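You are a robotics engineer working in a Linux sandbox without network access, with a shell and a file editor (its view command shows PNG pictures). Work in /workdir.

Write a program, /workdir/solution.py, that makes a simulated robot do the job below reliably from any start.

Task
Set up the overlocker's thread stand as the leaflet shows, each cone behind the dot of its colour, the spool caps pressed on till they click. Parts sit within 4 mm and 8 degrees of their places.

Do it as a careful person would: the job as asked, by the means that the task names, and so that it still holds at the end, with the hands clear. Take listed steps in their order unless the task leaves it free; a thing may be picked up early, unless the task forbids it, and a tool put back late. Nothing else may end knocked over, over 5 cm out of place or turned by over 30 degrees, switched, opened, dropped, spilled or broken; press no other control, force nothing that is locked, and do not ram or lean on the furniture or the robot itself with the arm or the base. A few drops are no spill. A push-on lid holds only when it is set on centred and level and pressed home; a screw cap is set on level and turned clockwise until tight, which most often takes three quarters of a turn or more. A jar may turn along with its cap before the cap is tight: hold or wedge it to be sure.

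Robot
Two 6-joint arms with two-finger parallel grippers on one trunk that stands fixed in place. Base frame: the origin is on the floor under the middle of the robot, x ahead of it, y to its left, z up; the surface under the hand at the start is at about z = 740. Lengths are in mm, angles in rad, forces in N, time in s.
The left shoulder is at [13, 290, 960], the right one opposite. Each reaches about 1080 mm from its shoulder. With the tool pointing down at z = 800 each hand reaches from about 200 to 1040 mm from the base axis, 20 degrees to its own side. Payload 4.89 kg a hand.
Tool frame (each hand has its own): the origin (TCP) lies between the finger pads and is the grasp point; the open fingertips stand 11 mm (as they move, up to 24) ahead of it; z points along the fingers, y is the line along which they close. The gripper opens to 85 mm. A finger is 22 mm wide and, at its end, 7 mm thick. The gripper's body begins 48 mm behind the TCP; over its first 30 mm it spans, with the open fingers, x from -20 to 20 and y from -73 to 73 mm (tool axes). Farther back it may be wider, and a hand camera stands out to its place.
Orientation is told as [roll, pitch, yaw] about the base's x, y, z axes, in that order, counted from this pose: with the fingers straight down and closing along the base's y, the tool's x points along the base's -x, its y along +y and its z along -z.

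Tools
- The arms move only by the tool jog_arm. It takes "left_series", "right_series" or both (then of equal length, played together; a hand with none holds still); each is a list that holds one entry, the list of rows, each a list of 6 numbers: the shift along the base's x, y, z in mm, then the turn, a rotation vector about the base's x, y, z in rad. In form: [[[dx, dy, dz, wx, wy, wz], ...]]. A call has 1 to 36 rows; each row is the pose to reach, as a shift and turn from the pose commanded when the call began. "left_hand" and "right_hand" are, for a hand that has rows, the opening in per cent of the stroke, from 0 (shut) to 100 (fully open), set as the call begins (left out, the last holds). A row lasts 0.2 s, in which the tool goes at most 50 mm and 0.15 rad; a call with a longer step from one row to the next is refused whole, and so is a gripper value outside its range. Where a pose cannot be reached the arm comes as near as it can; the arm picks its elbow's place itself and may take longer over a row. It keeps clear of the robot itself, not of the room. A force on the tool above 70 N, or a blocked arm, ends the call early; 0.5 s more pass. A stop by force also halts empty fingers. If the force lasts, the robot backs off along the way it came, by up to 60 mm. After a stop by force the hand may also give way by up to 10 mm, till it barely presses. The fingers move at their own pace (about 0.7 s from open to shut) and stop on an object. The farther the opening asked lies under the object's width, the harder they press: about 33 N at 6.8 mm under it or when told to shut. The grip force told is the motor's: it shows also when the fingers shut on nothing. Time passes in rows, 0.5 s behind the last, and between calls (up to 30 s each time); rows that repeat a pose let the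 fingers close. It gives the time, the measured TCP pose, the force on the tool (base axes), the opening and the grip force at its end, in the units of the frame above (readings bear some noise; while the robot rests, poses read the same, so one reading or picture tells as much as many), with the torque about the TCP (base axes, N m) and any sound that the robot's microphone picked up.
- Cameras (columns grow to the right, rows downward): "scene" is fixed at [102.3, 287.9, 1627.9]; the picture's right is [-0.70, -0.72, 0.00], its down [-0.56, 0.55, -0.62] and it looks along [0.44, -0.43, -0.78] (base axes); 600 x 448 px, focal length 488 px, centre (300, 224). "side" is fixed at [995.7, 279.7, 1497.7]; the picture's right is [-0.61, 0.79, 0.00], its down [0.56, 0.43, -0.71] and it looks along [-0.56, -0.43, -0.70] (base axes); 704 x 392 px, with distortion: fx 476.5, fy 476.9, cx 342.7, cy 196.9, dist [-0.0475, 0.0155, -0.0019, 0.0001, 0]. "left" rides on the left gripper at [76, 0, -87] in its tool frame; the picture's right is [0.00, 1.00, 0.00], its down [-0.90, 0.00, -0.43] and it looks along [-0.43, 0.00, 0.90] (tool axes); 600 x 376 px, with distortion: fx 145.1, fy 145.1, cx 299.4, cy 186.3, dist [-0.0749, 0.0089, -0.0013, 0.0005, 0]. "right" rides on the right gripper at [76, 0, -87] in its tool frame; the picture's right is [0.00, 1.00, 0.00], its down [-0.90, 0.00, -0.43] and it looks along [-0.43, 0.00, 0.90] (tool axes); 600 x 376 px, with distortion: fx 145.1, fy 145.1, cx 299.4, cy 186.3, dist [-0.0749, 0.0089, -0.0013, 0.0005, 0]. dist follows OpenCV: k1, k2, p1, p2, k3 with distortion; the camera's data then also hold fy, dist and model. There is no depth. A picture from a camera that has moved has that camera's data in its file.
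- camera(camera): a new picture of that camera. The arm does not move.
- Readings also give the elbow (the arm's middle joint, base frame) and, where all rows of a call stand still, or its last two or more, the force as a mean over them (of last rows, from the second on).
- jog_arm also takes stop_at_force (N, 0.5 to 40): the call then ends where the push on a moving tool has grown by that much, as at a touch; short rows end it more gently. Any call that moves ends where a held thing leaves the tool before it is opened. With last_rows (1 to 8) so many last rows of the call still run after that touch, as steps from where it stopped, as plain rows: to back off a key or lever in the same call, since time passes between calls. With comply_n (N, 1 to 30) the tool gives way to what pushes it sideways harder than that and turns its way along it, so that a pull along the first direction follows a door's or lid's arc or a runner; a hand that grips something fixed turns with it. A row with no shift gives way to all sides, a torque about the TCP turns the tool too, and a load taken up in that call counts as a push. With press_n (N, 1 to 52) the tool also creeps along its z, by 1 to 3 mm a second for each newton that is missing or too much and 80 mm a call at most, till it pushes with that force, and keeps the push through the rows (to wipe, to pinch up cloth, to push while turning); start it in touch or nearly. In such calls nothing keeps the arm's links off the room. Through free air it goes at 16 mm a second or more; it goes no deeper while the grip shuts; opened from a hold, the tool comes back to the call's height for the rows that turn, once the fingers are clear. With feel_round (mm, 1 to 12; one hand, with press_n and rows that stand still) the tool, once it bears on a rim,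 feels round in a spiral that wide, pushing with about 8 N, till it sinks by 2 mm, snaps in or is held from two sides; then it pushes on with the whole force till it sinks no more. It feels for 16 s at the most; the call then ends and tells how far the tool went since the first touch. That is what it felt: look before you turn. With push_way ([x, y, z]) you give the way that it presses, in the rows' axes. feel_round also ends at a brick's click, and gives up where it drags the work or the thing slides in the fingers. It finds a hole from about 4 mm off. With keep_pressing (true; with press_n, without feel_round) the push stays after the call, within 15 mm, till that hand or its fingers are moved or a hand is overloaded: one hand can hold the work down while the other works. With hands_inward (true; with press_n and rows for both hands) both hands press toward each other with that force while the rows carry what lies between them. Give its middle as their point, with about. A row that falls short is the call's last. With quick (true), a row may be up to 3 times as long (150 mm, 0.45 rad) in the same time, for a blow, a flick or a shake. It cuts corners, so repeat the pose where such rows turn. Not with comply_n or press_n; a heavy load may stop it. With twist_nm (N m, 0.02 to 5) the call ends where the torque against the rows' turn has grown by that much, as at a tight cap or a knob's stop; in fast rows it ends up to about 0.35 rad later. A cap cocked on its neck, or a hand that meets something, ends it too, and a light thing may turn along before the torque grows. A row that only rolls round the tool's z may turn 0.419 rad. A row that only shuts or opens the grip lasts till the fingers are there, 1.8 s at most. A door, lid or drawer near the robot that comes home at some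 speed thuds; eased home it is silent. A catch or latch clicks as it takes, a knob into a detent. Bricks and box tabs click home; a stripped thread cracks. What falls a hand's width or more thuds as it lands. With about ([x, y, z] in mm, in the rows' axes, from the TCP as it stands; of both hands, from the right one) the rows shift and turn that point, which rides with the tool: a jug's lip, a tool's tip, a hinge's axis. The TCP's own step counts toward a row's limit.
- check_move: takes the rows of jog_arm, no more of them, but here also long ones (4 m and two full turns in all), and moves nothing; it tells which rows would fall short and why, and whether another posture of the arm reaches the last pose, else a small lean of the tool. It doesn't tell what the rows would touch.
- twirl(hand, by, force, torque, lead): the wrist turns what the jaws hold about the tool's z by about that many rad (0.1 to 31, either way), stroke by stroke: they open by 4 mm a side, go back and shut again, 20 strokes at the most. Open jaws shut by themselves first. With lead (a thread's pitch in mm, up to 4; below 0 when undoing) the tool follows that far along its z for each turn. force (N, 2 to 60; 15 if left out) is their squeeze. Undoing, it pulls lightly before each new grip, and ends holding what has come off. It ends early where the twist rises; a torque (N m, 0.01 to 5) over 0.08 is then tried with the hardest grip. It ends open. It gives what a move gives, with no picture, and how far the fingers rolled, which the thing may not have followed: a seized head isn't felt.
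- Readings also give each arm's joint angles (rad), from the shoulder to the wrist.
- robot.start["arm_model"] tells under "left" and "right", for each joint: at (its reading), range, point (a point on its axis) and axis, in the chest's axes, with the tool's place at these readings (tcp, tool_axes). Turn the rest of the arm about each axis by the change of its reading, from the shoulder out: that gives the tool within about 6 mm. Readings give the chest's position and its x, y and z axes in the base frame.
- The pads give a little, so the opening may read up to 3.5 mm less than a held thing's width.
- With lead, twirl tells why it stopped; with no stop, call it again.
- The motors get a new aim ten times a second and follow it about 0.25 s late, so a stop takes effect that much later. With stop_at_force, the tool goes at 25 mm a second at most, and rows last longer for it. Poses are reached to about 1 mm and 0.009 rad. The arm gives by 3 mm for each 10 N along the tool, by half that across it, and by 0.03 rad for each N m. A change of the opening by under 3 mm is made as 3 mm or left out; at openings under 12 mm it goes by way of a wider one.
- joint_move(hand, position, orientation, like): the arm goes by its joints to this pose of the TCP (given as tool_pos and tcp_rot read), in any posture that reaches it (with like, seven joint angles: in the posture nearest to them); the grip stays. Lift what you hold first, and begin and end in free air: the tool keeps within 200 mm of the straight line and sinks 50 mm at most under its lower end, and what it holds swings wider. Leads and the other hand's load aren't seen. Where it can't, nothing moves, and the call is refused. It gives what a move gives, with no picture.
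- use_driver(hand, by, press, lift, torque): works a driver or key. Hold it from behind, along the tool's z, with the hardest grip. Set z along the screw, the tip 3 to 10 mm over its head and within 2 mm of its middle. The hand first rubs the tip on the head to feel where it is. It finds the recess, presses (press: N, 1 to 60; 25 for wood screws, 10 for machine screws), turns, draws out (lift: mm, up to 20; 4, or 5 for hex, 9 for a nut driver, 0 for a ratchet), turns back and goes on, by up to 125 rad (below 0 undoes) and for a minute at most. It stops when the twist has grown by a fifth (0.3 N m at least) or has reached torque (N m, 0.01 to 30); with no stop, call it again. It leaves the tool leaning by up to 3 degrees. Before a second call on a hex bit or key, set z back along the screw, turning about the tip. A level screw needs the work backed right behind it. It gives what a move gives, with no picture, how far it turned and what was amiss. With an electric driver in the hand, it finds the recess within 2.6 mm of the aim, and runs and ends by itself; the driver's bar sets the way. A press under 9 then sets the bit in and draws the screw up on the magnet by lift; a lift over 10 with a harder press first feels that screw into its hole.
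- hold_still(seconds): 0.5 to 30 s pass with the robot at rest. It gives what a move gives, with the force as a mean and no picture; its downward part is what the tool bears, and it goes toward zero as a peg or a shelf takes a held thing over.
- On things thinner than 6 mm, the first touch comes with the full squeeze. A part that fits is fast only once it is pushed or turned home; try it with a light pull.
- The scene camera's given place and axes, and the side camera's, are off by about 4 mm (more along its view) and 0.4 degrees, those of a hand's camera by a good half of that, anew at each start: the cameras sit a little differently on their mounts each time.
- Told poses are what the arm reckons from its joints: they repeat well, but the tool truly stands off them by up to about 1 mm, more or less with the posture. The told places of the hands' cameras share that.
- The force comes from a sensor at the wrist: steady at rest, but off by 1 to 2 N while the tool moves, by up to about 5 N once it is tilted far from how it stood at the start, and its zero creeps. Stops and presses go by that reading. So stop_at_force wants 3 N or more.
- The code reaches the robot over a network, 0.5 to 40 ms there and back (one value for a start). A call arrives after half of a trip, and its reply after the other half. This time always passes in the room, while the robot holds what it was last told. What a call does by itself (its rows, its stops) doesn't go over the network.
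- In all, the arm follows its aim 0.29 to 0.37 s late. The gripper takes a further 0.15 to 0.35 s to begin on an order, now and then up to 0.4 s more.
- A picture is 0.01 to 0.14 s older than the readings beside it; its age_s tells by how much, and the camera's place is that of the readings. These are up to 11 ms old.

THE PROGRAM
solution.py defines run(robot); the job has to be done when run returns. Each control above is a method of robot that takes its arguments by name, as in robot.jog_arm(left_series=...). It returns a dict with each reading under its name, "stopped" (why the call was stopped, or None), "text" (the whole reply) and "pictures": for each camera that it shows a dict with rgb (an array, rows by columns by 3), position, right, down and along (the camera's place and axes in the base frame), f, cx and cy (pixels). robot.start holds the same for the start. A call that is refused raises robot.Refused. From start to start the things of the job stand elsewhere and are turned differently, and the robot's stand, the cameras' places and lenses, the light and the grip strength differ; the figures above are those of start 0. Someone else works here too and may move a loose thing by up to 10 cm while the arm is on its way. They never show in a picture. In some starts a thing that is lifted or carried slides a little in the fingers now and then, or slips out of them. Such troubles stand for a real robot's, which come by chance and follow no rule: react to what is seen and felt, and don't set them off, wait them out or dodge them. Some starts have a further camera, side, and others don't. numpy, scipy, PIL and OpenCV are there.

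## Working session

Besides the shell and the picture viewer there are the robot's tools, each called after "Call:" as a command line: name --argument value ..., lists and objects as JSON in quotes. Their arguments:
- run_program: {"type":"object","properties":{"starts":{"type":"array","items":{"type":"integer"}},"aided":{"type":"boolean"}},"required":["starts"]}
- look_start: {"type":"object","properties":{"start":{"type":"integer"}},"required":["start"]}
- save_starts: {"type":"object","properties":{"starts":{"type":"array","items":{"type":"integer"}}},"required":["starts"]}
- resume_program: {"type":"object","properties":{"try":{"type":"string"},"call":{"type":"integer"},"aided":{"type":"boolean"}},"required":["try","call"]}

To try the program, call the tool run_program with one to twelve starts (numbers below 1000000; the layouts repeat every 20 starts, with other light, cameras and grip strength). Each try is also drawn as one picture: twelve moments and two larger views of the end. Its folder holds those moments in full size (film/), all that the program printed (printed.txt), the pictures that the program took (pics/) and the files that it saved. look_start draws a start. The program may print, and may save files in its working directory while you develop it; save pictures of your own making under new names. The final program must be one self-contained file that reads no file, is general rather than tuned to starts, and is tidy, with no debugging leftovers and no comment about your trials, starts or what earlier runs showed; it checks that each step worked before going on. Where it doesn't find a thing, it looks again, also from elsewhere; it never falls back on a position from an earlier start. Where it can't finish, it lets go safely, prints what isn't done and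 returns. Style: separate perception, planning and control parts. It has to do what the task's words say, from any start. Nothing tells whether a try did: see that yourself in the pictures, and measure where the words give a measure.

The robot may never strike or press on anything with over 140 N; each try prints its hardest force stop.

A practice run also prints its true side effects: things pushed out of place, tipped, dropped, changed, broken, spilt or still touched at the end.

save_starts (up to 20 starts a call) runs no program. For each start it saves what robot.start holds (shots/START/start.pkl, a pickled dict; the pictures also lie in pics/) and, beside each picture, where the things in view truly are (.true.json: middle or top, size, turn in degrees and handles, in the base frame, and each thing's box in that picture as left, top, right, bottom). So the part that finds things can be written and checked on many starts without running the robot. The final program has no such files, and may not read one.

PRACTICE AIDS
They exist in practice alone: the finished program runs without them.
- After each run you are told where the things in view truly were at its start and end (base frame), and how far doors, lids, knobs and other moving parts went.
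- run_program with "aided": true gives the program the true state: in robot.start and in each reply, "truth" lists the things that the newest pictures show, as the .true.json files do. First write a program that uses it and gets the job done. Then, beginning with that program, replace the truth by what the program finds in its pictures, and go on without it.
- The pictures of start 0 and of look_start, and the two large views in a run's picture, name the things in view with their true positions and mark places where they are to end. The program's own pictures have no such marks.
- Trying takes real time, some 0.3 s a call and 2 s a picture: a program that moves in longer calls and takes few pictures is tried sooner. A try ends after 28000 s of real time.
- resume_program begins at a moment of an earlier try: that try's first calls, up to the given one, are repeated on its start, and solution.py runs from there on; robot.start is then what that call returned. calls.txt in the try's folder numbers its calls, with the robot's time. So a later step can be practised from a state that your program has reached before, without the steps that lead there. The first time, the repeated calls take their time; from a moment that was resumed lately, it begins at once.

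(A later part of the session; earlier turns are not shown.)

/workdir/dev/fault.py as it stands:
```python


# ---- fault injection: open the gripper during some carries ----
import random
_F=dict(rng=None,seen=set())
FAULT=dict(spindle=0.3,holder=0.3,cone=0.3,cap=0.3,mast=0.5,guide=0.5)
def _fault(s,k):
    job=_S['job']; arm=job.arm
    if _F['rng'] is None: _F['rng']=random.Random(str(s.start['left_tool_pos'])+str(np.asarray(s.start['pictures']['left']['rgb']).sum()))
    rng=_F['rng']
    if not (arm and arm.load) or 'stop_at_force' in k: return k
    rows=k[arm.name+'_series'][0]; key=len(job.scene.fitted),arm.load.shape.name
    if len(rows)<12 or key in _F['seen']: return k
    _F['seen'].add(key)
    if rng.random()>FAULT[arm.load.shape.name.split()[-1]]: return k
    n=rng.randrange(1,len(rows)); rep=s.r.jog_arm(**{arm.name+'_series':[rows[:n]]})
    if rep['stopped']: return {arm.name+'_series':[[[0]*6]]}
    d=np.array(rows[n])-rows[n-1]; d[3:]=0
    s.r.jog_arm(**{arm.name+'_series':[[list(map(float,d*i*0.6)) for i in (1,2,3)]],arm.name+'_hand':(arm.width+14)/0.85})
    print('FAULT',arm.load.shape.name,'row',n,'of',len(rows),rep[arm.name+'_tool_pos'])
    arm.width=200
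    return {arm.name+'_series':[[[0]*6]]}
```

```bash
cd /workdir && wc -l src/*.py && cat build.sh && ls
```

```text
  382 src/a_geometry.py
  346 src/b_view.py
  264 src/c_scene.py
  327 src/d_plan.py
  131 src/e_control.py
  513 src/f_job.py
 1963 total
#!/bin/bash
# build.sh [dev|fault]  -> solution.py
cd /workdir; cat src/[a-f]_*.py > solution.py
[ -n "$1" ] && cat dev/hook.py >> solution.py
[ "$1" = fault ] && cat dev/fault.py >> solution.py
python -c "import ast;ast.parse(open('solution.py').read())" && wc -l solution.py
build.sh
dev
pics
runs
shots
solution.py
src
start0
summ.py
```

```bash
cd /workdir && cat src/a_*.py
```

```text
"""Sets up an overlocker's thread stand with a two-armed robot.

The order is the leaflet's: spindles, cone holders, cones, spool caps, mast, thread guide.
Lengths are in mm, angles in rad, forces in N.

  Geometry    poses and the shapes of the parts and of the hand
  Perception  finds the shapes in the hand cameras' pictures and measures their poses
  Planning    chooses grips and paths
  Control     moves the arms, by sight and by touch
  Job         the steps of the leaflet, their checks and the ways out of mishaps
"""
import contextlib
import copy
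import functools
import itertools
import re
from dataclasses import dataclass

import cv2
import numpy as np
from scipy.ndimage import maximum_filter1d
from scipy.spatial import cKDTree
from scipy.spatial.transform import Rotation

# ======================================================================================
# Geometry
# ======================================================================================

X, Y, Z = np.eye(3)


def unit(v):
    return v / np.maximum(np.linalg.norm(v, axis=-1, keepdims=True), 1e-9)


def turn(vector):
    return Rotation.from_rotvec(vector).as_matrix()


def turn_between(a, b):
    """The shortest turn that takes the direction a to the direction b."""
    axis = np.cross(a, b)
    if np.linalg.norm(axis) < 1e-6:
        axis = np.cross(a, X if abs(a[0]) < 0.9 else Y)
    return turn(unit(axis) * angle_between(a, b))


def angle_between(a, b):
    return float(np.arccos(np.clip(a @ b, -1, 1)))


def wrap(angle):
    return (angle + np.pi) % (2 * np.pi) - np.pi


class Pose:
    """A position p and a rotation matrix R."""

    def __init__(self, p=(0, 0, 0), R=np.eye(3)):
        self.p = np.array(p, float)
        self.R = np.array(R, float)

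    def __mul__(self, other):
        return Pose(self.apply(other.p), self.R @ other.R)

    def apply(self, points):
        return np.asarray(points) @ self.R.T + self.p

    def local(self, points):
        return (np.asarray(points) - self.p) @ self.R

    def inverse(self):
        return Pose(-self.p @ self.R, self.R.T)

    def shifted(self, shift):
        return Pose(self.p + shift, self.R)

    def at_height(self, z):
        return Pose([self.p[0], self.p[1], z], self.R)

    def turn_to(self, other):
        return Rotation.from_matrix(other.R @ self.R.T).as_rotvec()

    def toward(self, other, share):
        return Pose(self.p + share * (other.p - self.p), turn(share * self.turn_to(other)) @ self.R)

    @property
    def axis(self):
        return self.R[:, 2]

    @property
    def yaw(self):
        return float(np.arctan2(self.R[1, 0], self.R[0, 0]))


def line(a, b, step):
    """Evenly spread points between a and b, and the direction at each."""
    a, b = np.asarray(a, float), np.asarray(b, float)
    count = max(1, round(np.linalg.norm(b - a) / step))
    shares = (np.arange(count) + 0.5) / count
    return a + shares[:, None] * (b - a), np.tile(unit(b - a), (count, 1))


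def ring(radius, height, count):
    """Evenly spread points on a circle round the z axis, and the direction at each."""
    angles = np.arange(count) * 2 * np.pi / count
    cos, sin = np.cos(angles), np.sin(angles)
    return (np.c_[radius * cos, radius * sin, np.full(count, height)],
            np.c_[-sin, cos, np.zeros(count)])


def stacked(pieces):
    """Joins a list of equally built tuples of arrays into one such tuple."""
    return tuple(np.concatenate(column) for column in zip(*pieces))


class Lathe:
    """A solid turned round the z axis.

    The profile runs outward along the bottom, up the outside and back in, as rows of
    (radius, height, whether that corner shows as an edge, material up to the next corner).
    """
    CELL = 0.2

    def __init__(self, profile):
        corners = np.array([row[:2] for row in profile], float)
        self.faces = [(a, b, unit(np.array([b[1] - a[1], a[0] - b[0]])), row[3])
                      for a, b, row in zip(corners, np.roll(corners, -1, 0), profile)]
        self.rings = stacked([self._ring(row, self.faces[i - 1], self.faces[i]) for i, row in enumerate(profile)])
        radius, height = corners.max(0)
        self.low, self.high = np.array([-radius, -radius, 0]), np.array([radius, radius, height])
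        section = np.zeros((int(height / self.CELL) + 12, int(radius / self.CELL) + 12), np.uint8)
        cv2.fillPoly(section, [np.round(corners / self.CELL + [0, 5]).astype(np.int32)], 1)
        self.section = cv2.erode(section, np.ones((5, 5), np.uint8)) > 0

    @staticmethod
    def _ring(corner, *faces):
        """A corner's points, their directions, its sharpness and the normals of the faces that meet there."""
        radius, height, sharp, _ = corner
        points, ways = ring(radius, height, int(12 + 1.5 * radius))
        normals = [out * np.cross(ways, Z) + up * Z for _, _, (out, up), _ in faces]
        return points, ways, np.full(len(points), sharp), np.stack(normals, 1)

    def contains(self, points):
        rows, columns = self.section.shape
        column = (np.hypot(points[..., 0], points[..., 1]) / self.CELL + 0.5).astype(int)
        row = (points[..., 2] / self.CELL + 5.5).astype(int)
        return self.section[np.clip(row, 0, rows - 1), np.minimum(column, columns - 1)]

    def edges(self, eye):
        points, ways, sharp, normals = self.rings
        facing = (normals * (eye - points)[:, None]).sum(2) > 0
        shows = sharp | ((facing[:, 0] != facing[:, 1]) & (np.hypot(points[:, 0], points[:, 1]) > 6))
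        found = [(points[shows], ways[shows])]
        distance, bearing = np.hypot(eye[0], eye[1]), np.arctan2(eye[1], eye[0])
        for (r0, h0), (r1, h1), (out, up), _ in self.faces:
            if out < 0.3 or abs(h1 - h0) < 4:
                continue
            cos = (out * r0 - up * (eye[2] - h0)) / (out * distance + 1e-9)
            if abs(cos) < 1:
                for angle in bearing + np.arccos(cos) * np.array([-1, 1]):
                    way = np.array([np.cos(angle), np.sin(angle), 0])
                    found.append(line(r0 * way + h0 * Z, r1 * way + h1 * Z, 3))
        return stacked(found)

    def patches(self):
        for a, b, (out, up), material in self.faces:
            if material:
                for radius, height in line(a, b, 12)[0]:
                    points = ring(radius, height, 10)[0]
                    normals = out * unit(points * [1, 1, 0]) + up * Z
                    yield points, normals, np.full(len(points), material)


class Block:
    """A box along the axes."""

    def __init__(self, low, high, material=None, step=7):
        self.low, self.high = np.minimum(low, high) * 1.0, np.maximum(low, high) * 1.0
        self.material = material
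        self.corners = np.array(list(itertools.product(*zip(self.low, self.high))))
        self.creases = stacked([line(a, b, min(step, np.linalg.norm(b - a) / 2))
                                for a, b in itertools.combinations(self.corners, 2)
                                if np.count_nonzero(a != b) == 1])

    def contains(self, points, margin=-0.3):
        return np.all((points > self.low - margin) & (points < self.high + margin), axis=-1)

    def edges(self, eye):
        return self.creases

    def patches(self):
        if not self.material:
            return
        for axis, side in itertools.product(range(3), (-1, 1)):
            ticks = [line([a], [b], 25)[0][:, 0] for a, b in zip(self.low, self.high)]
            ticks[axis] = [self.high[axis] if side > 0 else self.low[axis]]
            points = np.array(list(itertools.product(*ticks)))
            yield (points, np.tile(side * np.eye(3)[axis], (len(points), 1)),
                   np.full(len(points), self.material))


class Wire(Block):
    """A box that takes up room but is too thin to show."""

    def edges(self, eye):
        return np.zeros((0, 3)), np.zeros((0, 3))


class Mark:
    """A round or square outline without bulk that faces up: a dot, a hole's mouth, an eye."""

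    def __init__(self, middle, radius, material=None, square=False):
        self.low = self.high = np.array(middle, float)
        self.material = material
        if square:
            corners = radius * np.array([X + Y, Y - X, -X - Y, X - Y])
            points, ways = stacked([line(a, b, 3) for a, b in zip(corners, np.roll(corners, 1, 0))])
        else:
            points, ways = ring(radius, 0, 12)
        self.creases = points + middle, ways

    def contains(self, points):
        return np.zeros(points.shape[:-1], bool)

    def edges(self, eye):
        return self.creases

    def patches(self):
        if self.material:
            points = self.low + 0.7 * (self.creases[0][::2] - self.low)
            yield points, np.tile(Z, (len(points), 1)), np.full(len(points), self.material)


class Shape:
    """The form of a thing. Its origin is the middle of its foot as it stands upright."""

    def __init__(self, name, solids, handling=None, step=3.0):
        self.name, self.solids, self.handling = name, solids, handling
        self.round = isinstance(solids[0], Lathe)
        self.low = np.min([solid.low for solid in solids], axis=0)
        self.high = np.max([solid.high for solid in solids], axis=0)
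        self.height = self.high[2]
        self.middle = self.height / 2 * Z
        patches = [patch for solid in solids for patch in solid.patches()]
        self.patches = stacked(patches) if patches else None
        self.skin = self._skin(step)
        self.bulk = np.concatenate([self.skin * [share, share, 1] for share in
                                    ((1, 0.65, 0.3) if self.round and self.high[0] > 10 else (1,))])
        self.radius = np.linalg.norm(self.skin - self.middle, axis=1).max()

    def contains(self, points):
        inside = np.zeros(points.shape[:-1], bool)
        near = np.all((points > self.low) & (points < self.high), axis=-1)
        inside[near] = np.any([solid.contains(points[near]) for solid in self.solids], axis=0)
        return inside

    def encloses(self, points):
        """Which points lie within the shape's box or, of a round one, its cylinder."""
        inside = np.all((points > self.low - 1) & (points < self.high + 1), axis=-1)
        if self.round:
            inside &= np.hypot(points[:, 0], points[:, 1]) < self.high[0] + 1
        return inside

    def edges(self, eye):
        """Points on the edges and outlines that an eye there may see, with their directions."""
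        return stacked([solid.edges(eye) for solid in self.solids])

    def _skin(self, step):
        """Points spread over the surface."""
        points = []
        for solid in self.solids:
            if isinstance(solid, Lathe):
                for a, b, _, _ in solid.faces:
                    points += [ring(r, h, int(2 * r) + 1)[0] for r, h in [a, *line(a, b, step)[0]]]
            elif isinstance(solid, Block):
                ticks = [np.linspace(a, b, int((b - a) / step) + 2)
                         for a, b in zip(solid.low, solid.high)]
                grid = np.stack(np.meshgrid(*ticks), -1).reshape(-1, 3)
                points.append(grid[~solid.contains(grid)])
            else:
                points.append(solid.creases[0])
        return np.concatenate(points)


@dataclass(frozen=True)
class Handling:
    """How a part is held, and how it behaves when it is let go."""
    lowest: float           # from above, the fingers come down to this height over its foot
    width: float            # what lies between the pads then
    waist: float            # from the side or from below it is held at this height
    girth: float            # what lies between the pads then
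    spare: float            # the jaws open this much wider
    rests: tuple = ()       # the angles from upright at which it can lie
    rights: tuple = ()      # the angles from which it settles upright on the table
    symmetry: int = 24      # so many spins about its axis leave it the same
    sides: tuple = (0,)     # the different ways in which the jaws may close across it


COLOURS = ("blue", "red", "green", "yellow")
SLOTS = (-96, -32, 32, 96)  # the places along the base's y; the dots lie toward its -x
SPINDLE_X, DOT_X, MAST_X = -8, -42, 36
BASE_HEIGHT, HOLE_DEPTH, MAT_THICKNESS = 24, 18, 9
RACK_HOLES = (-90, -45, 0, 45, 90)


def base_shape(dots=("coloured",) * 4):
    return Shape("base", [
        Block((-52, -135, 0), (52, 135, BASE_HEIGHT), "white"),
        Mark((MAST_X, 0, BASE_HEIGHT), 5.3, square=True),
        *[Mark((SPINDLE_X, y, BASE_HEIGHT), 5.4) for y in SLOTS],
        *[Mark((DOT_X, y, BASE_HEIGHT), 6.5, dot) for y, dot in zip(SLOTS, dots)]])


def cone_shape(colour):
    return Shape(colour + " cone", [Lathe([
        (19, 0, True, "pale"), (22.6, 0, True, None), (22.6, 3, True, None), (18.5, 3, False, None),
        (19.9, 5, True, None), (20.5, 8, False, colour), (19, 56, False, colour),
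        (14.6, 61, True, None), (15, 66, True, "pale"), (11.5, 66, True, None)])],
        Handling(34, 39.5, 33, 40.5, 22, rests=(1.64, np.pi), rights=(0, 0.2)))


MAT = Shape("mat", [Block((-160, -400, 0), (160, 400, MAT_THICKNESS), "brown")], step=20)
RACK = Shape("rack", [Block((-18, -108, 0), (18, 108, 16), "metal"),
                      *[Mark((0, y, 16), 5.5) for y in RACK_HOLES]])
SPINDLE = Shape("spindle", [Lathe([
    (0, 0, False, "steel"), (5, 0, True, "steel"), (5, 84, True, "dark"), (5, 96, True, "dark"),
    (0, 96, False, None)])],
    Handling(57, 10, 48, 10, 17, rests=(np.pi / 2,)))
HOLDER = Shape("cone holder", [Lathe([
    (5.3, 0, True, "grey"), (22, 0, True, None), (22, 4, True, "grey"), (10.8, 4, True, "grey"),
    (10.8, 17, False, "grey"), (8.5, 26, True, None), (5.3, 26, True, None)])],
    Handling(7, 21.6, 2, 44, 22, rests=(2.12, np.pi), rights=(0, 0.3, 0.6)))
CONES = {colour: cone_shape(colour) for colour in COLOURS}
CAP = Shape("spool cap", [Lathe([
    (5.2, 0, False, "dark"), (7, 0, False, "dark"), (13.5, 8, False, None), (16, 8.3, False, None),
    (16, 9.3, True, "dark"), (9.5, 9.3, True, "dark"), (9.2, 22, True, "dark"), (0, 22, False, None),
    (0, 14, False, None), (5.2, 14, False, None)])],
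    Handling(11.5, 20, 8.5, 32, 22, rests=(0.77, 2.03, np.pi), rights=(0, 0.35)))
MAST = Shape("mast", [Block((-5, -5, 0), (5, 5, 150), "steel", step=4)],
             Handling(112, 10, 75, 10, 17, rests=(np.pi / 2,), symmetry=4))
RODS = (SPINDLE, MAST)
GUIDE = Shape("thread guide", [
    Block((-11, -11, 0), (11, 11, 20), "white", step=4), Block((-6, -104, 0), (6, 104, 12), "white"),
    *[Wire((-38, y - 1, 3), (-6, y + 1, 5)) for y in SLOTS],
    *[Mark((SPINDLE_X - MAST_X, y, 4), 5.5, "coloured") for y in SLOTS]],
    Handling(3, 22, 10, 22, 24, rights=(0,), symmetry=1, sides=(-np.pi / 2, np.pi / 2)))

DOWN = np.diag([-1.0, 1.0, -1.0])   # the tool's axes: fingers down, closing along the base's y
CAMERA = np.array([76.0, 0, -87])   # in the tool frame


def fingertip_depth(gap):
    """How far the fingertips stand ahead of the TCP; they swing on links 57 mm long."""
    return 24 - 57 + np.sqrt(57 ** 2 - (gap / 2 - 5.4) ** 2)


def hand_blocks(gap):
    """The fingers, their links and the palm, in the tool frame."""
    tip, half = fingertip_depth(gap), gap / 2
    blocks = [((-20, -40, -50), (20, 40, -85))]
    for side in (-1, 1):
        blocks += [((-11, side * half, tip), (11, side * (half + 7.5), tip - 8)),
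                   ((-11, side * half, tip - 7), (11, side * (half + 14), tip - 40)),
                   ((-20, side * (half - 1), tip - 38), (20, side * (half + 20), -80)),
                   ((-14, side * (half + 10), tip - 40), (14, side * (half + 36), tip - 60)),
                   ((-20, side * 20, -48), (20, side * (0.3 * gap + 55), -85))]
    return [Block(low, high) for low, high in blocks]


@functools.lru_cache(maxsize=None)
def hand_skin(gap):
    """Points all over the hand, its camera and its wrist, in the tool frame."""
    behind = [Block((-42, -42, -76), (42, 42, -170)), Block((52, -23, -74), (106, 23, -122)),
              Block((-58, -58, -170), (58, 58, -290))]
    return np.r_[Shape("fingers", hand_blocks(gap), step=7).skin, Shape("wrist", behind, step=12).skin]


def resting(shape, angle, yaw, level):
    """The shape tipped over by the angle and lying on that level, its middle over the origin."""
    rotation = turn(yaw * Z) @ turn(angle * Y)
    return Pose(np.r_[-(rotation @ shape.middle)[:2], level - (shape.skin @ rotation[2]).min()], rotation)
```

```bash
cd /workdir && cat src/b_*.py
```

```text
# ======================================================================================
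# Perception
# ======================================================================================

# Ranges of brightness, log(red / green) and log(blue / green) once the picture's white is 1.
MATERIALS = {
    "blue": ((0.1, 1.2), (-0.5, 0.08), (0.13, 1.0)),
    "red": ((0.1, 1.2), (0.29, 1.5), (-0.2, 0.12)),
    "green": ((0.1, 1.2), (-0.8, -0.08), (-0.7, -0.08)),
    "yellow": ((0.15, 1.3), (0.03, 0.42), (-1.6, -0.28)),
    "brown": ((0.15, 0.8), (0.11, 0.27), (-0.22, -0.04)),
    "dark": ((0.0, 0.42), (-0.1, 0.1), (-0.1, 0.1)),
    "grey": ((0.2, 0.8), (-0.14, 0.05), (-0.01, 0.14)),
    "metal": ((0.2, 1.3), (-0.1, 0.11), (-0.1, 0.1)),
    "pale": ((0.3, 2.0), (-0.15, 0.13), (-0.2, 0.15)),
    "white": ((0.5, 2.0), (-0.08, 0.1), (-0.1, 0.08)),
}


@dataclass(eq=False)
class Thing:
    shape: Shape
    pose: Pose
    score: float = 0.0
    setbacks: tuple = ()    # for each failure to pick it up, the tool's pose then, if any

    @property
    def centre(self):
        return self.pose.apply(self.shape.middle)

    def skin(self):
        return self.pose.apply(self.shape.skin)

    def bulk(self):
        """Points on the thing and in its hollow."""
        return self.pose.apply(self.shape.bulk)

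    def laid(self, angle, level):
        """The thing put on that level at that angle from upright; an upright rod keeps its top's place."""
        axis = self.pose.axis
        if angle:
            pose = resting(self.shape, angle, np.arctan2(axis[1], axis[0]), level).shifted(self.centre * [1, 1, 0])
            return Thing(self.shape, pose)
        top = self.pose.apply(self.shape.height * Z if self.shape in RODS else self.shape.middle)
        return Thing(self.shape, Pose([*top[:2], level], turn_between(axis, Z) @ self.pose.R))

    def distance(self, other):
        return float(np.linalg.norm(self.centre - other.centre))

    def gap_to(self, other):
        """How near the two come, seen from above."""
        return float(cKDTree(self.skin()[:, :2]).query(other.skin()[::5, :2])[0].min())

    def overlaps(self, other):
        """Whether a good part of one lies within the other, which two real things cannot do."""
        if self.distance(other) > self.shape.radius + other.shape.radius:
            return False
        return any(a.shape.encloses(a.pose.local(b.pose.apply(b.shape.skin[::7]))).mean() > 0.25
                   for a, b in ((self, other), (other, self)))


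def white_of(rgb):
    """The colour of white things: the less reddish half of the picture's bright pixels."""
    pixels = rgb[::4, ::4].reshape(-1, 3) + 1
    pixels = pixels[pixels.max(1) <= max(250, np.percentile(pixels.max(1), 50))]
    pixels = pixels[pixels.sum(1) >= np.percentile(pixels.sum(1), 65)]
    warmth = pixels[:, 0] / pixels[:, 2]
    return np.median(pixels[warmth <= np.median(warmth)], axis=0)


def sample(image, pixels):
    """The image's values at an array of (column, row) places; zero outside of it."""
    flat = pixels.reshape(-1, 2).astype(np.float32)
    padded = np.pad(flat, ((0, 1000 - len(flat) % 1000), (0, 0))).reshape(-1, 1000, 2)
    values = cv2.remap(image, padded, None, cv2.INTER_LINEAR)
    return values.reshape(-1, *image.shape[2:])[:len(flat)].reshape(pixels.shape[:-1] + image.shape[2:])


class View:
    """One picture of a hand camera, with the camera's pose and the hand that is in the way."""

    def __init__(self, picture, tool, gap, mount=Pose()):
        axes = np.array([picture["right"], picture["down"], picture["along"]], float).T
        self.told = Pose(picture["position"], Rotation.from_matrix(axes).as_matrix())
        self.camera = self.told * mount
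        self.tool, self.hand = tool, hand_blocks(gap)
        self.focal = np.float32([picture["f"], picture.get("fy", picture["f"])])
        self.middle = np.float32([picture["cx"], picture["cy"]])
        self.distortion = [float(k) for k in picture.get("dist", np.zeros(5))]
        rgb = np.asarray(picture["rgb"], np.float32)
        self.image = rgb / white_of(rgb)
        self._prepare_edges()
        self._prepare_materials()
        self._prepare_clear_area()

    def _prepare_edges(self):
        """Maps the colour gradient, and its doubled direction faded out where it is weak."""
        smooth = cv2.GaussianBlur(self.image, (0, 0), 0.6)
        dx = cv2.Scharr(smooth, cv2.CV_32F, 1, 0) / 32
        dy = cv2.Scharr(smooth, cv2.CV_32F, 0, 1) / 32
        self.gradient = dx, dy
        self.level = smooth.mean(2) + 0.1
        xx, yy, xy = ((a * b).sum(2) / self.level ** 2 for a, b in ((dx, dx), (dy, dy), (dx, dy)))
        self.noise = 0.03 + float(np.median(np.sqrt(xx + yy)))
        self.direction = np.dstack([xx - yy, 2 * xy]) / (xx + yy + self.noise ** 2)[..., None]

    def _prepare_materials(self):
        smooth = cv2.GaussianBlur(self.image, (0, 0), 0.8)
        logs = np.log(smooth + 0.03)
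        features = np.dstack([smooth.mean(2), logs[..., 0] - logs[..., 1], logs[..., 2] - logs[..., 1]])
        self.maps = {name: cv2.inRange(features, *np.transpose(ranges)) / np.float32(255)
                     for name, ranges in MATERIALS.items()}
        self.maps["coloured"] = sum(self.maps[colour] for colour in COLOURS).clip(0, 1)
        self.maps["steel"] = np.maximum(self.maps["metal"], 0.7 * self.maps["brown"])   # it mirrors the mat
        self.maps["edge"] = np.linalg.norm(self.direction, axis=2) ** 2

    def _prepare_clear_area(self):
        self.clear = np.zeros(self.level.shape, np.float32)
        self.clear[3:-3, 3:-3] = 1
        self.framed = self.clear.copy()
        for block in self.hand:
            pixels = self.project(self.tool.apply(np.r_[block.corners, block.creases[0]]))
            cv2.fillConvexPoly(self.clear, cv2.convexHull(pixels.round().astype(np.int32)), 0)
        self.clear = cv2.erode(self.clear, np.ones((5, 5), np.uint8))

    def without(self, things):
        """The same view with the edges of those things rubbed out."""
        kept = np.ones(self.level.shape, np.float32)
        for thing in things:
            points, normals = self.outline(thing, [other for other in things if other is not thing])
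            pixels, along = self.project(points), 3 * normals[:, ::-1] * [-1, 1]
            cv2.polylines(kept, np.stack([pixels - along, pixels + along], 1).round().astype(np.int32), False, 0, 2)
        view = copy.copy(self)
        view.direction = self.direction * kept[..., None]
        view.maps = {**self.maps, "edge": self.maps["edge"] * kept}
        return view

    def project(self, points):
        inside = self.camera.local(points).astype(np.float32)
        depth = np.maximum(inside[..., 2], 1)
        x, y = inside[..., 0] / depth, inside[..., 1] / depth
        k1, k2, p1, p2, k3 = self.distortion
        r2 = np.minimum(x * x + y * y, 9)
        radial = 1 + r2 * (k1 + r2 * (k2 + r2 * k3))
        return np.stack([x * radial + 2 * p1 * x * y + p2 * (r2 + 2 * x * x),
                         y * radial + 2 * p2 * x * y + p1 * (r2 + 2 * y * y)],
                        -1) * self.focal + self.middle

    def sees(self, points, things):
        """Which points are in the picture and hidden neither by the hand nor by the things."""
        pixels = self.project(points)
        seen = sample(self.framed, pixels) > 0.99
        rays = self.camera.p - points
        lengths = np.linalg.norm(rays, axis=1, keepdims=True)
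        rays = rays / lengths
        beside_hand = sample(self.clear, pixels) > 0.99
        beyond_hand = self.tool.local(points)[:, 2] > 30
        seen &= beside_hand | ~beyond_hand
        steps = np.r_[1:30:1.5, 30:210:3.0]
        trails = points[:, None] + np.minimum(steps, lengths - 30)[..., None] * rays[:, None]
        for thing in things:
            offsets = thing.centre - points
            along = np.maximum(np.einsum("ij,ij->i", offsets, rays), 0)
            test = seen & (np.einsum("ij,ij->i", offsets, offsets) - along ** 2 < thing.shape.radius ** 2)
            if test.any():
                seen[test] = ~thing.shape.contains(thing.pose.local(trails[test])).any(1)
        test = seen & ~beside_hand
        for block in self.hand if test.any() else ():
            seen[test] &= ~block.contains(self.tool.local(trails[test]), margin=1.0).any(1)
        return seen

    def outline(self, thing, others):
        """The thing's visible edge points, and the edges' normals there in the picture."""
        points, ways = thing.shape.edges(thing.pose.local(self.camera.p))
        points, ways = thing.pose.apply(points), ways @ thing.pose.R.T
        seen = self.sees(points, [thing, *others])
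        points, ways = points[seen], ways[seen]
        along = unit(self.project(points + ways) - self.project(points - ways))
        return points, along[:, ::-1] * [-1, 1]

    def faces(self, thing, others):
        """Points on the thing's visible faces, and their materials."""
        points, normals, materials = thing.shape.patches
        points, normals = thing.pose.apply(points), normals @ thing.pose.R.T
        seen = (unit(self.camera.p - points) * normals).sum(1) > 0.25
        seen[seen] = self.sees(points[seen], [thing, *others])
        return points[seen], materials[seen]

    def match(self, points, normals, reach):
        """How far along each normal the picture's edge lies, in pixels, and how distinct it is."""
        offsets = np.arange(-reach - 0.25, reach + 0.3, 0.25)
        pixels = self.project(points)[:, None] + offsets[:, None] * normals[:, None]
        across = sum(sample(d, pixels) * normals[:, None, i, None] for i, d in enumerate(self.gradient))
        strength = np.linalg.norm(across, axis=2)
        strength = cv2.GaussianBlur(strength, (5, 1), 1.5) / sample(self.level, pixels).mean(1)[:, None]
        before, here, after = strength[:, :-2], strength[:, 1:-1], strength[:, 2:]
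        merit = (here >= before) * (here > after) * np.sqrt(here) * np.exp(-(offsets[1:-1] / reach) ** 2)
        best = np.arange(len(points)), merit.argmax(1)
        bend = np.minimum(before[best] - 2 * here[best] + after[best], -1e-9)
        found = offsets[1:-1][best[1]] + 0.25 * np.clip((before - after)[best] / (2 * bend), -1, 1)
        return found, (merit[best] > 0) * here[best] ** 2 / (here[best] ** 2 + (2 * self.noise) ** 2)

    def slopes(self, points, normals):
        """How many pixels along its normal each point moves per mm along the base's axes."""
        moves = self.project(points[:, None] + np.eye(3)) - self.project(points[:, None] - np.eye(3))
        return (moves * normals[:, None]).sum(2) / 2


def rate(thing, views, others=(), shifts=np.zeros((1, 3))):
    """How well the pictures show the thing, from 0 to 1, for each of some small shifts of it."""
    edges, colours = [], {}
    for view in views:
        points, normals = view.outline(thing, others)
        doubled = np.c_[normals[:, 0] ** 2 - normals[:, 1] ** 2, 2 * normals.prod(1)]
        edges.append((sample(view.direction, view.project(shifts[:, None] + points)) * doubled).sum(2))
        points, materials = view.faces(thing, others)
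        for name in set(materials):
            pixels = view.project(shifts[:, None] + points[materials == name])
            colours.setdefault(name, []).append(sample(view.maps[name], pixels))
    edges = np.hstack(edges)
    if edges.shape[1] < 15 or not colours:
        return np.zeros(len(shifts))
    shares = [(np.hstack(hits).sum(1) + 0.5) / (np.hstack(hits).shape[1] + 1) for hits in colours.values()]
    return edges.mean(1).clip(0) * np.prod(shares, axis=0) ** (0.5 / len(shares))


def robust_step(slopes, misses, weights, state, spread):
    """The least-squares change of the state that edge misses ask for, outliers set aside.

    The state is the deviation from what was expected, the spread that expectation's sigma.
    """
    step, scale = np.zeros(len(state)), 2.0
    for _ in range(5):
        trust = weights / (1 + ((misses - slopes @ step) / scale) ** 2) ** 2
        stiffness = slopes.T @ (trust[:, None] * slopes) + np.diag(spread ** -2.0)
        step = np.linalg.solve(stiffness, slopes.T @ (trust * misses) - state / spread ** 2)
        scale = max(0.7, 0.6 * scale)
    return step


def nudged(pose, change, pivot, axes):
    """The pose shifted and turned about the pivot by six numbers that count along the axes."""
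    rotation = turn(axes @ change[3:])
    return Pose(pivot + rotation @ (pose.p - pivot) + axes @ change[:3], rotation @ pose.R)


def lever_slopes(slopes, points, pivot, axes):
    return np.c_[slopes @ axes, np.cross(points - pivot, slopes) @ axes]


def refine(thing, views, spread, others=(), axes=np.eye(3), pivot=None, reaches=(4, 3, 2, 1.5, 1.5)):
    """The thing with its edges laid on the pictures' edges.

    The spread tells how freely it may shift along the axes and turn about them.
    """
    pivot = thing.centre if pivot is None else pivot
    state, fitted = np.zeros(6), thing
    for reach in reaches:
        rows = []
        for view in views:
            points, normals = view.outline(fitted, others)
            if len(points):
                slopes = lever_slopes(view.slopes(points, normals), points, pivot + axes @ state[:3], axes)
                rows.append((slopes, *view.match(points, normals, reach)))
        if not rows:
            break
        state += robust_step(*stacked(rows), state, np.array(spread, float))
        fitted = Thing(thing.shape, nudged(thing.pose, state, pivot, axes))
    return Thing(thing.shape, fitted.pose, float(rate(fitted, views, others)[0]))


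def calibrate(base, views):
    """Fits the base and the camera's mount to views from several sides; gives both."""
    spread = np.array([10, 10, 10, 0.004, 0.004, 0.1, 2, 2, 2, 0.004, 0.004, 0.004])
    state, fitted, mount = np.zeros(12), base, Pose()
    for reach in (5, 4, 3, 2, 1.5, 1.5, 1.5):
        rows = []
        for view in views:
            view.camera = view.told * mount
            points, normals = view.outline(fitted, ())
            slopes = view.slopes(points, normals)
            rows.append((np.c_[lever_slopes(slopes, points, fitted.centre, np.eye(3)),
                               -lever_slopes(slopes, points, view.camera.p, view.camera.R)],
                         *view.match(points, normals, reach)))
        state += robust_step(*stacked(rows), state, spread)
        fitted = Thing(base.shape, nudged(base.pose, state[:6], base.centre, np.eye(3)))
        mount = Pose(state[6:9], turn(state[9:]))
    fitted.score = min(float(rate(fitted, [view])[0]) for view in views)
    return fitted, mount


def probes_of(shape, stance):
    """Points of the shape that show from above in that stance, by the map they should show on."""
    eye = stance.local(stance.apply(shape.middle) + [20, 30, 500])
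    points, normals, materials = shape.patches
    upper = normals @ stance.R[2] > 0.3
    groups = {name: points[upper & (materials == name)] for name in set(materials[upper])}
    groups["edge"] = shape.edges(eye)[0]
    probes = {}
    for name, points in groups.items():
        trails = points[:, None] + np.arange(1, 40, 2.0)[:, None] * unit(eye - points)[:, None]
        points = points[~shape.contains(trails).any(1)]
        if len(points):
            probes[name] = stance.apply(points[::1 + len(points) // 30])
    return probes


def likely_poses(shape, views, stances, middle, reach, step, count):
    """A quick sweep over a grid for the places where colours and edges suggest the shape."""
    border = int(2 * shape.radius / step) + 2
    columns, rows = (np.broadcast_to(reach, 2) / step).astype(int)
    xs = middle[0] + step * np.arange(-columns - border, columns + border + 1)
    ys = middle[1] + step * np.arange(-rows - border, rows + border + 1)

    @functools.lru_cache(maxsize=None)
    def layer(name, height):
        points = np.stack(np.meshgrid(xs, ys, [height], indexing="ij"), -1)[:, :, 0]
        shown = sum(sample(np.dstack([view.maps[name] * view.clear, view.clear]), view.project(points))
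                    for view in views)
        return (shown[..., 0] + 0.03) / (shown[..., 1] + 0.1)

    found = []
    for stance in stances:
        promise = 1.0
        for name, points in probes_of(shape, stance).items():
            cells = np.round(points / step).astype(int) + [border, border, 0]
            promise = promise * sum(layer(name, k * step)[i:i + 2 * columns + 1, j:j + 2 * rows + 1]
                                    for i, j, k in cells) / len(cells)
        peaks = np.argwhere(promise >= cv2.dilate(promise, np.ones((7, 7))))
        for i, j in peaks[np.argsort(-promise[tuple(peaks.T)])[:count]]:
            found.append((promise[i, j], stance.shifted([xs[i + border], ys[j + border], 0])))
    return [pose for _, pose in sorted(found, key=lambda entry: -entry[0])[:count]]


def search(shape, views, stances, middle, reach, others=(), step=3.0, count=100):
    """Rough matches of the shape in any of the stances within reach of the middle, best first."""
    shifts = np.array(list(itertools.product(*[step * np.arange(-2, 2.1, 2 / 3)] * 2, [0])))
    found = []
    for pose in likely_poses(shape, views, stances, middle, reach, step, count):
        thing = Thing(shape, pose)
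        if not any(thing.overlaps(other) for other in others):
            scores = rate(thing, views, others, shifts)
            found.append(Thing(shape, pose.shifted(shifts[scores.argmax()]), scores.max()))
    return sorted(found, key=lambda thing: -thing.score)
```

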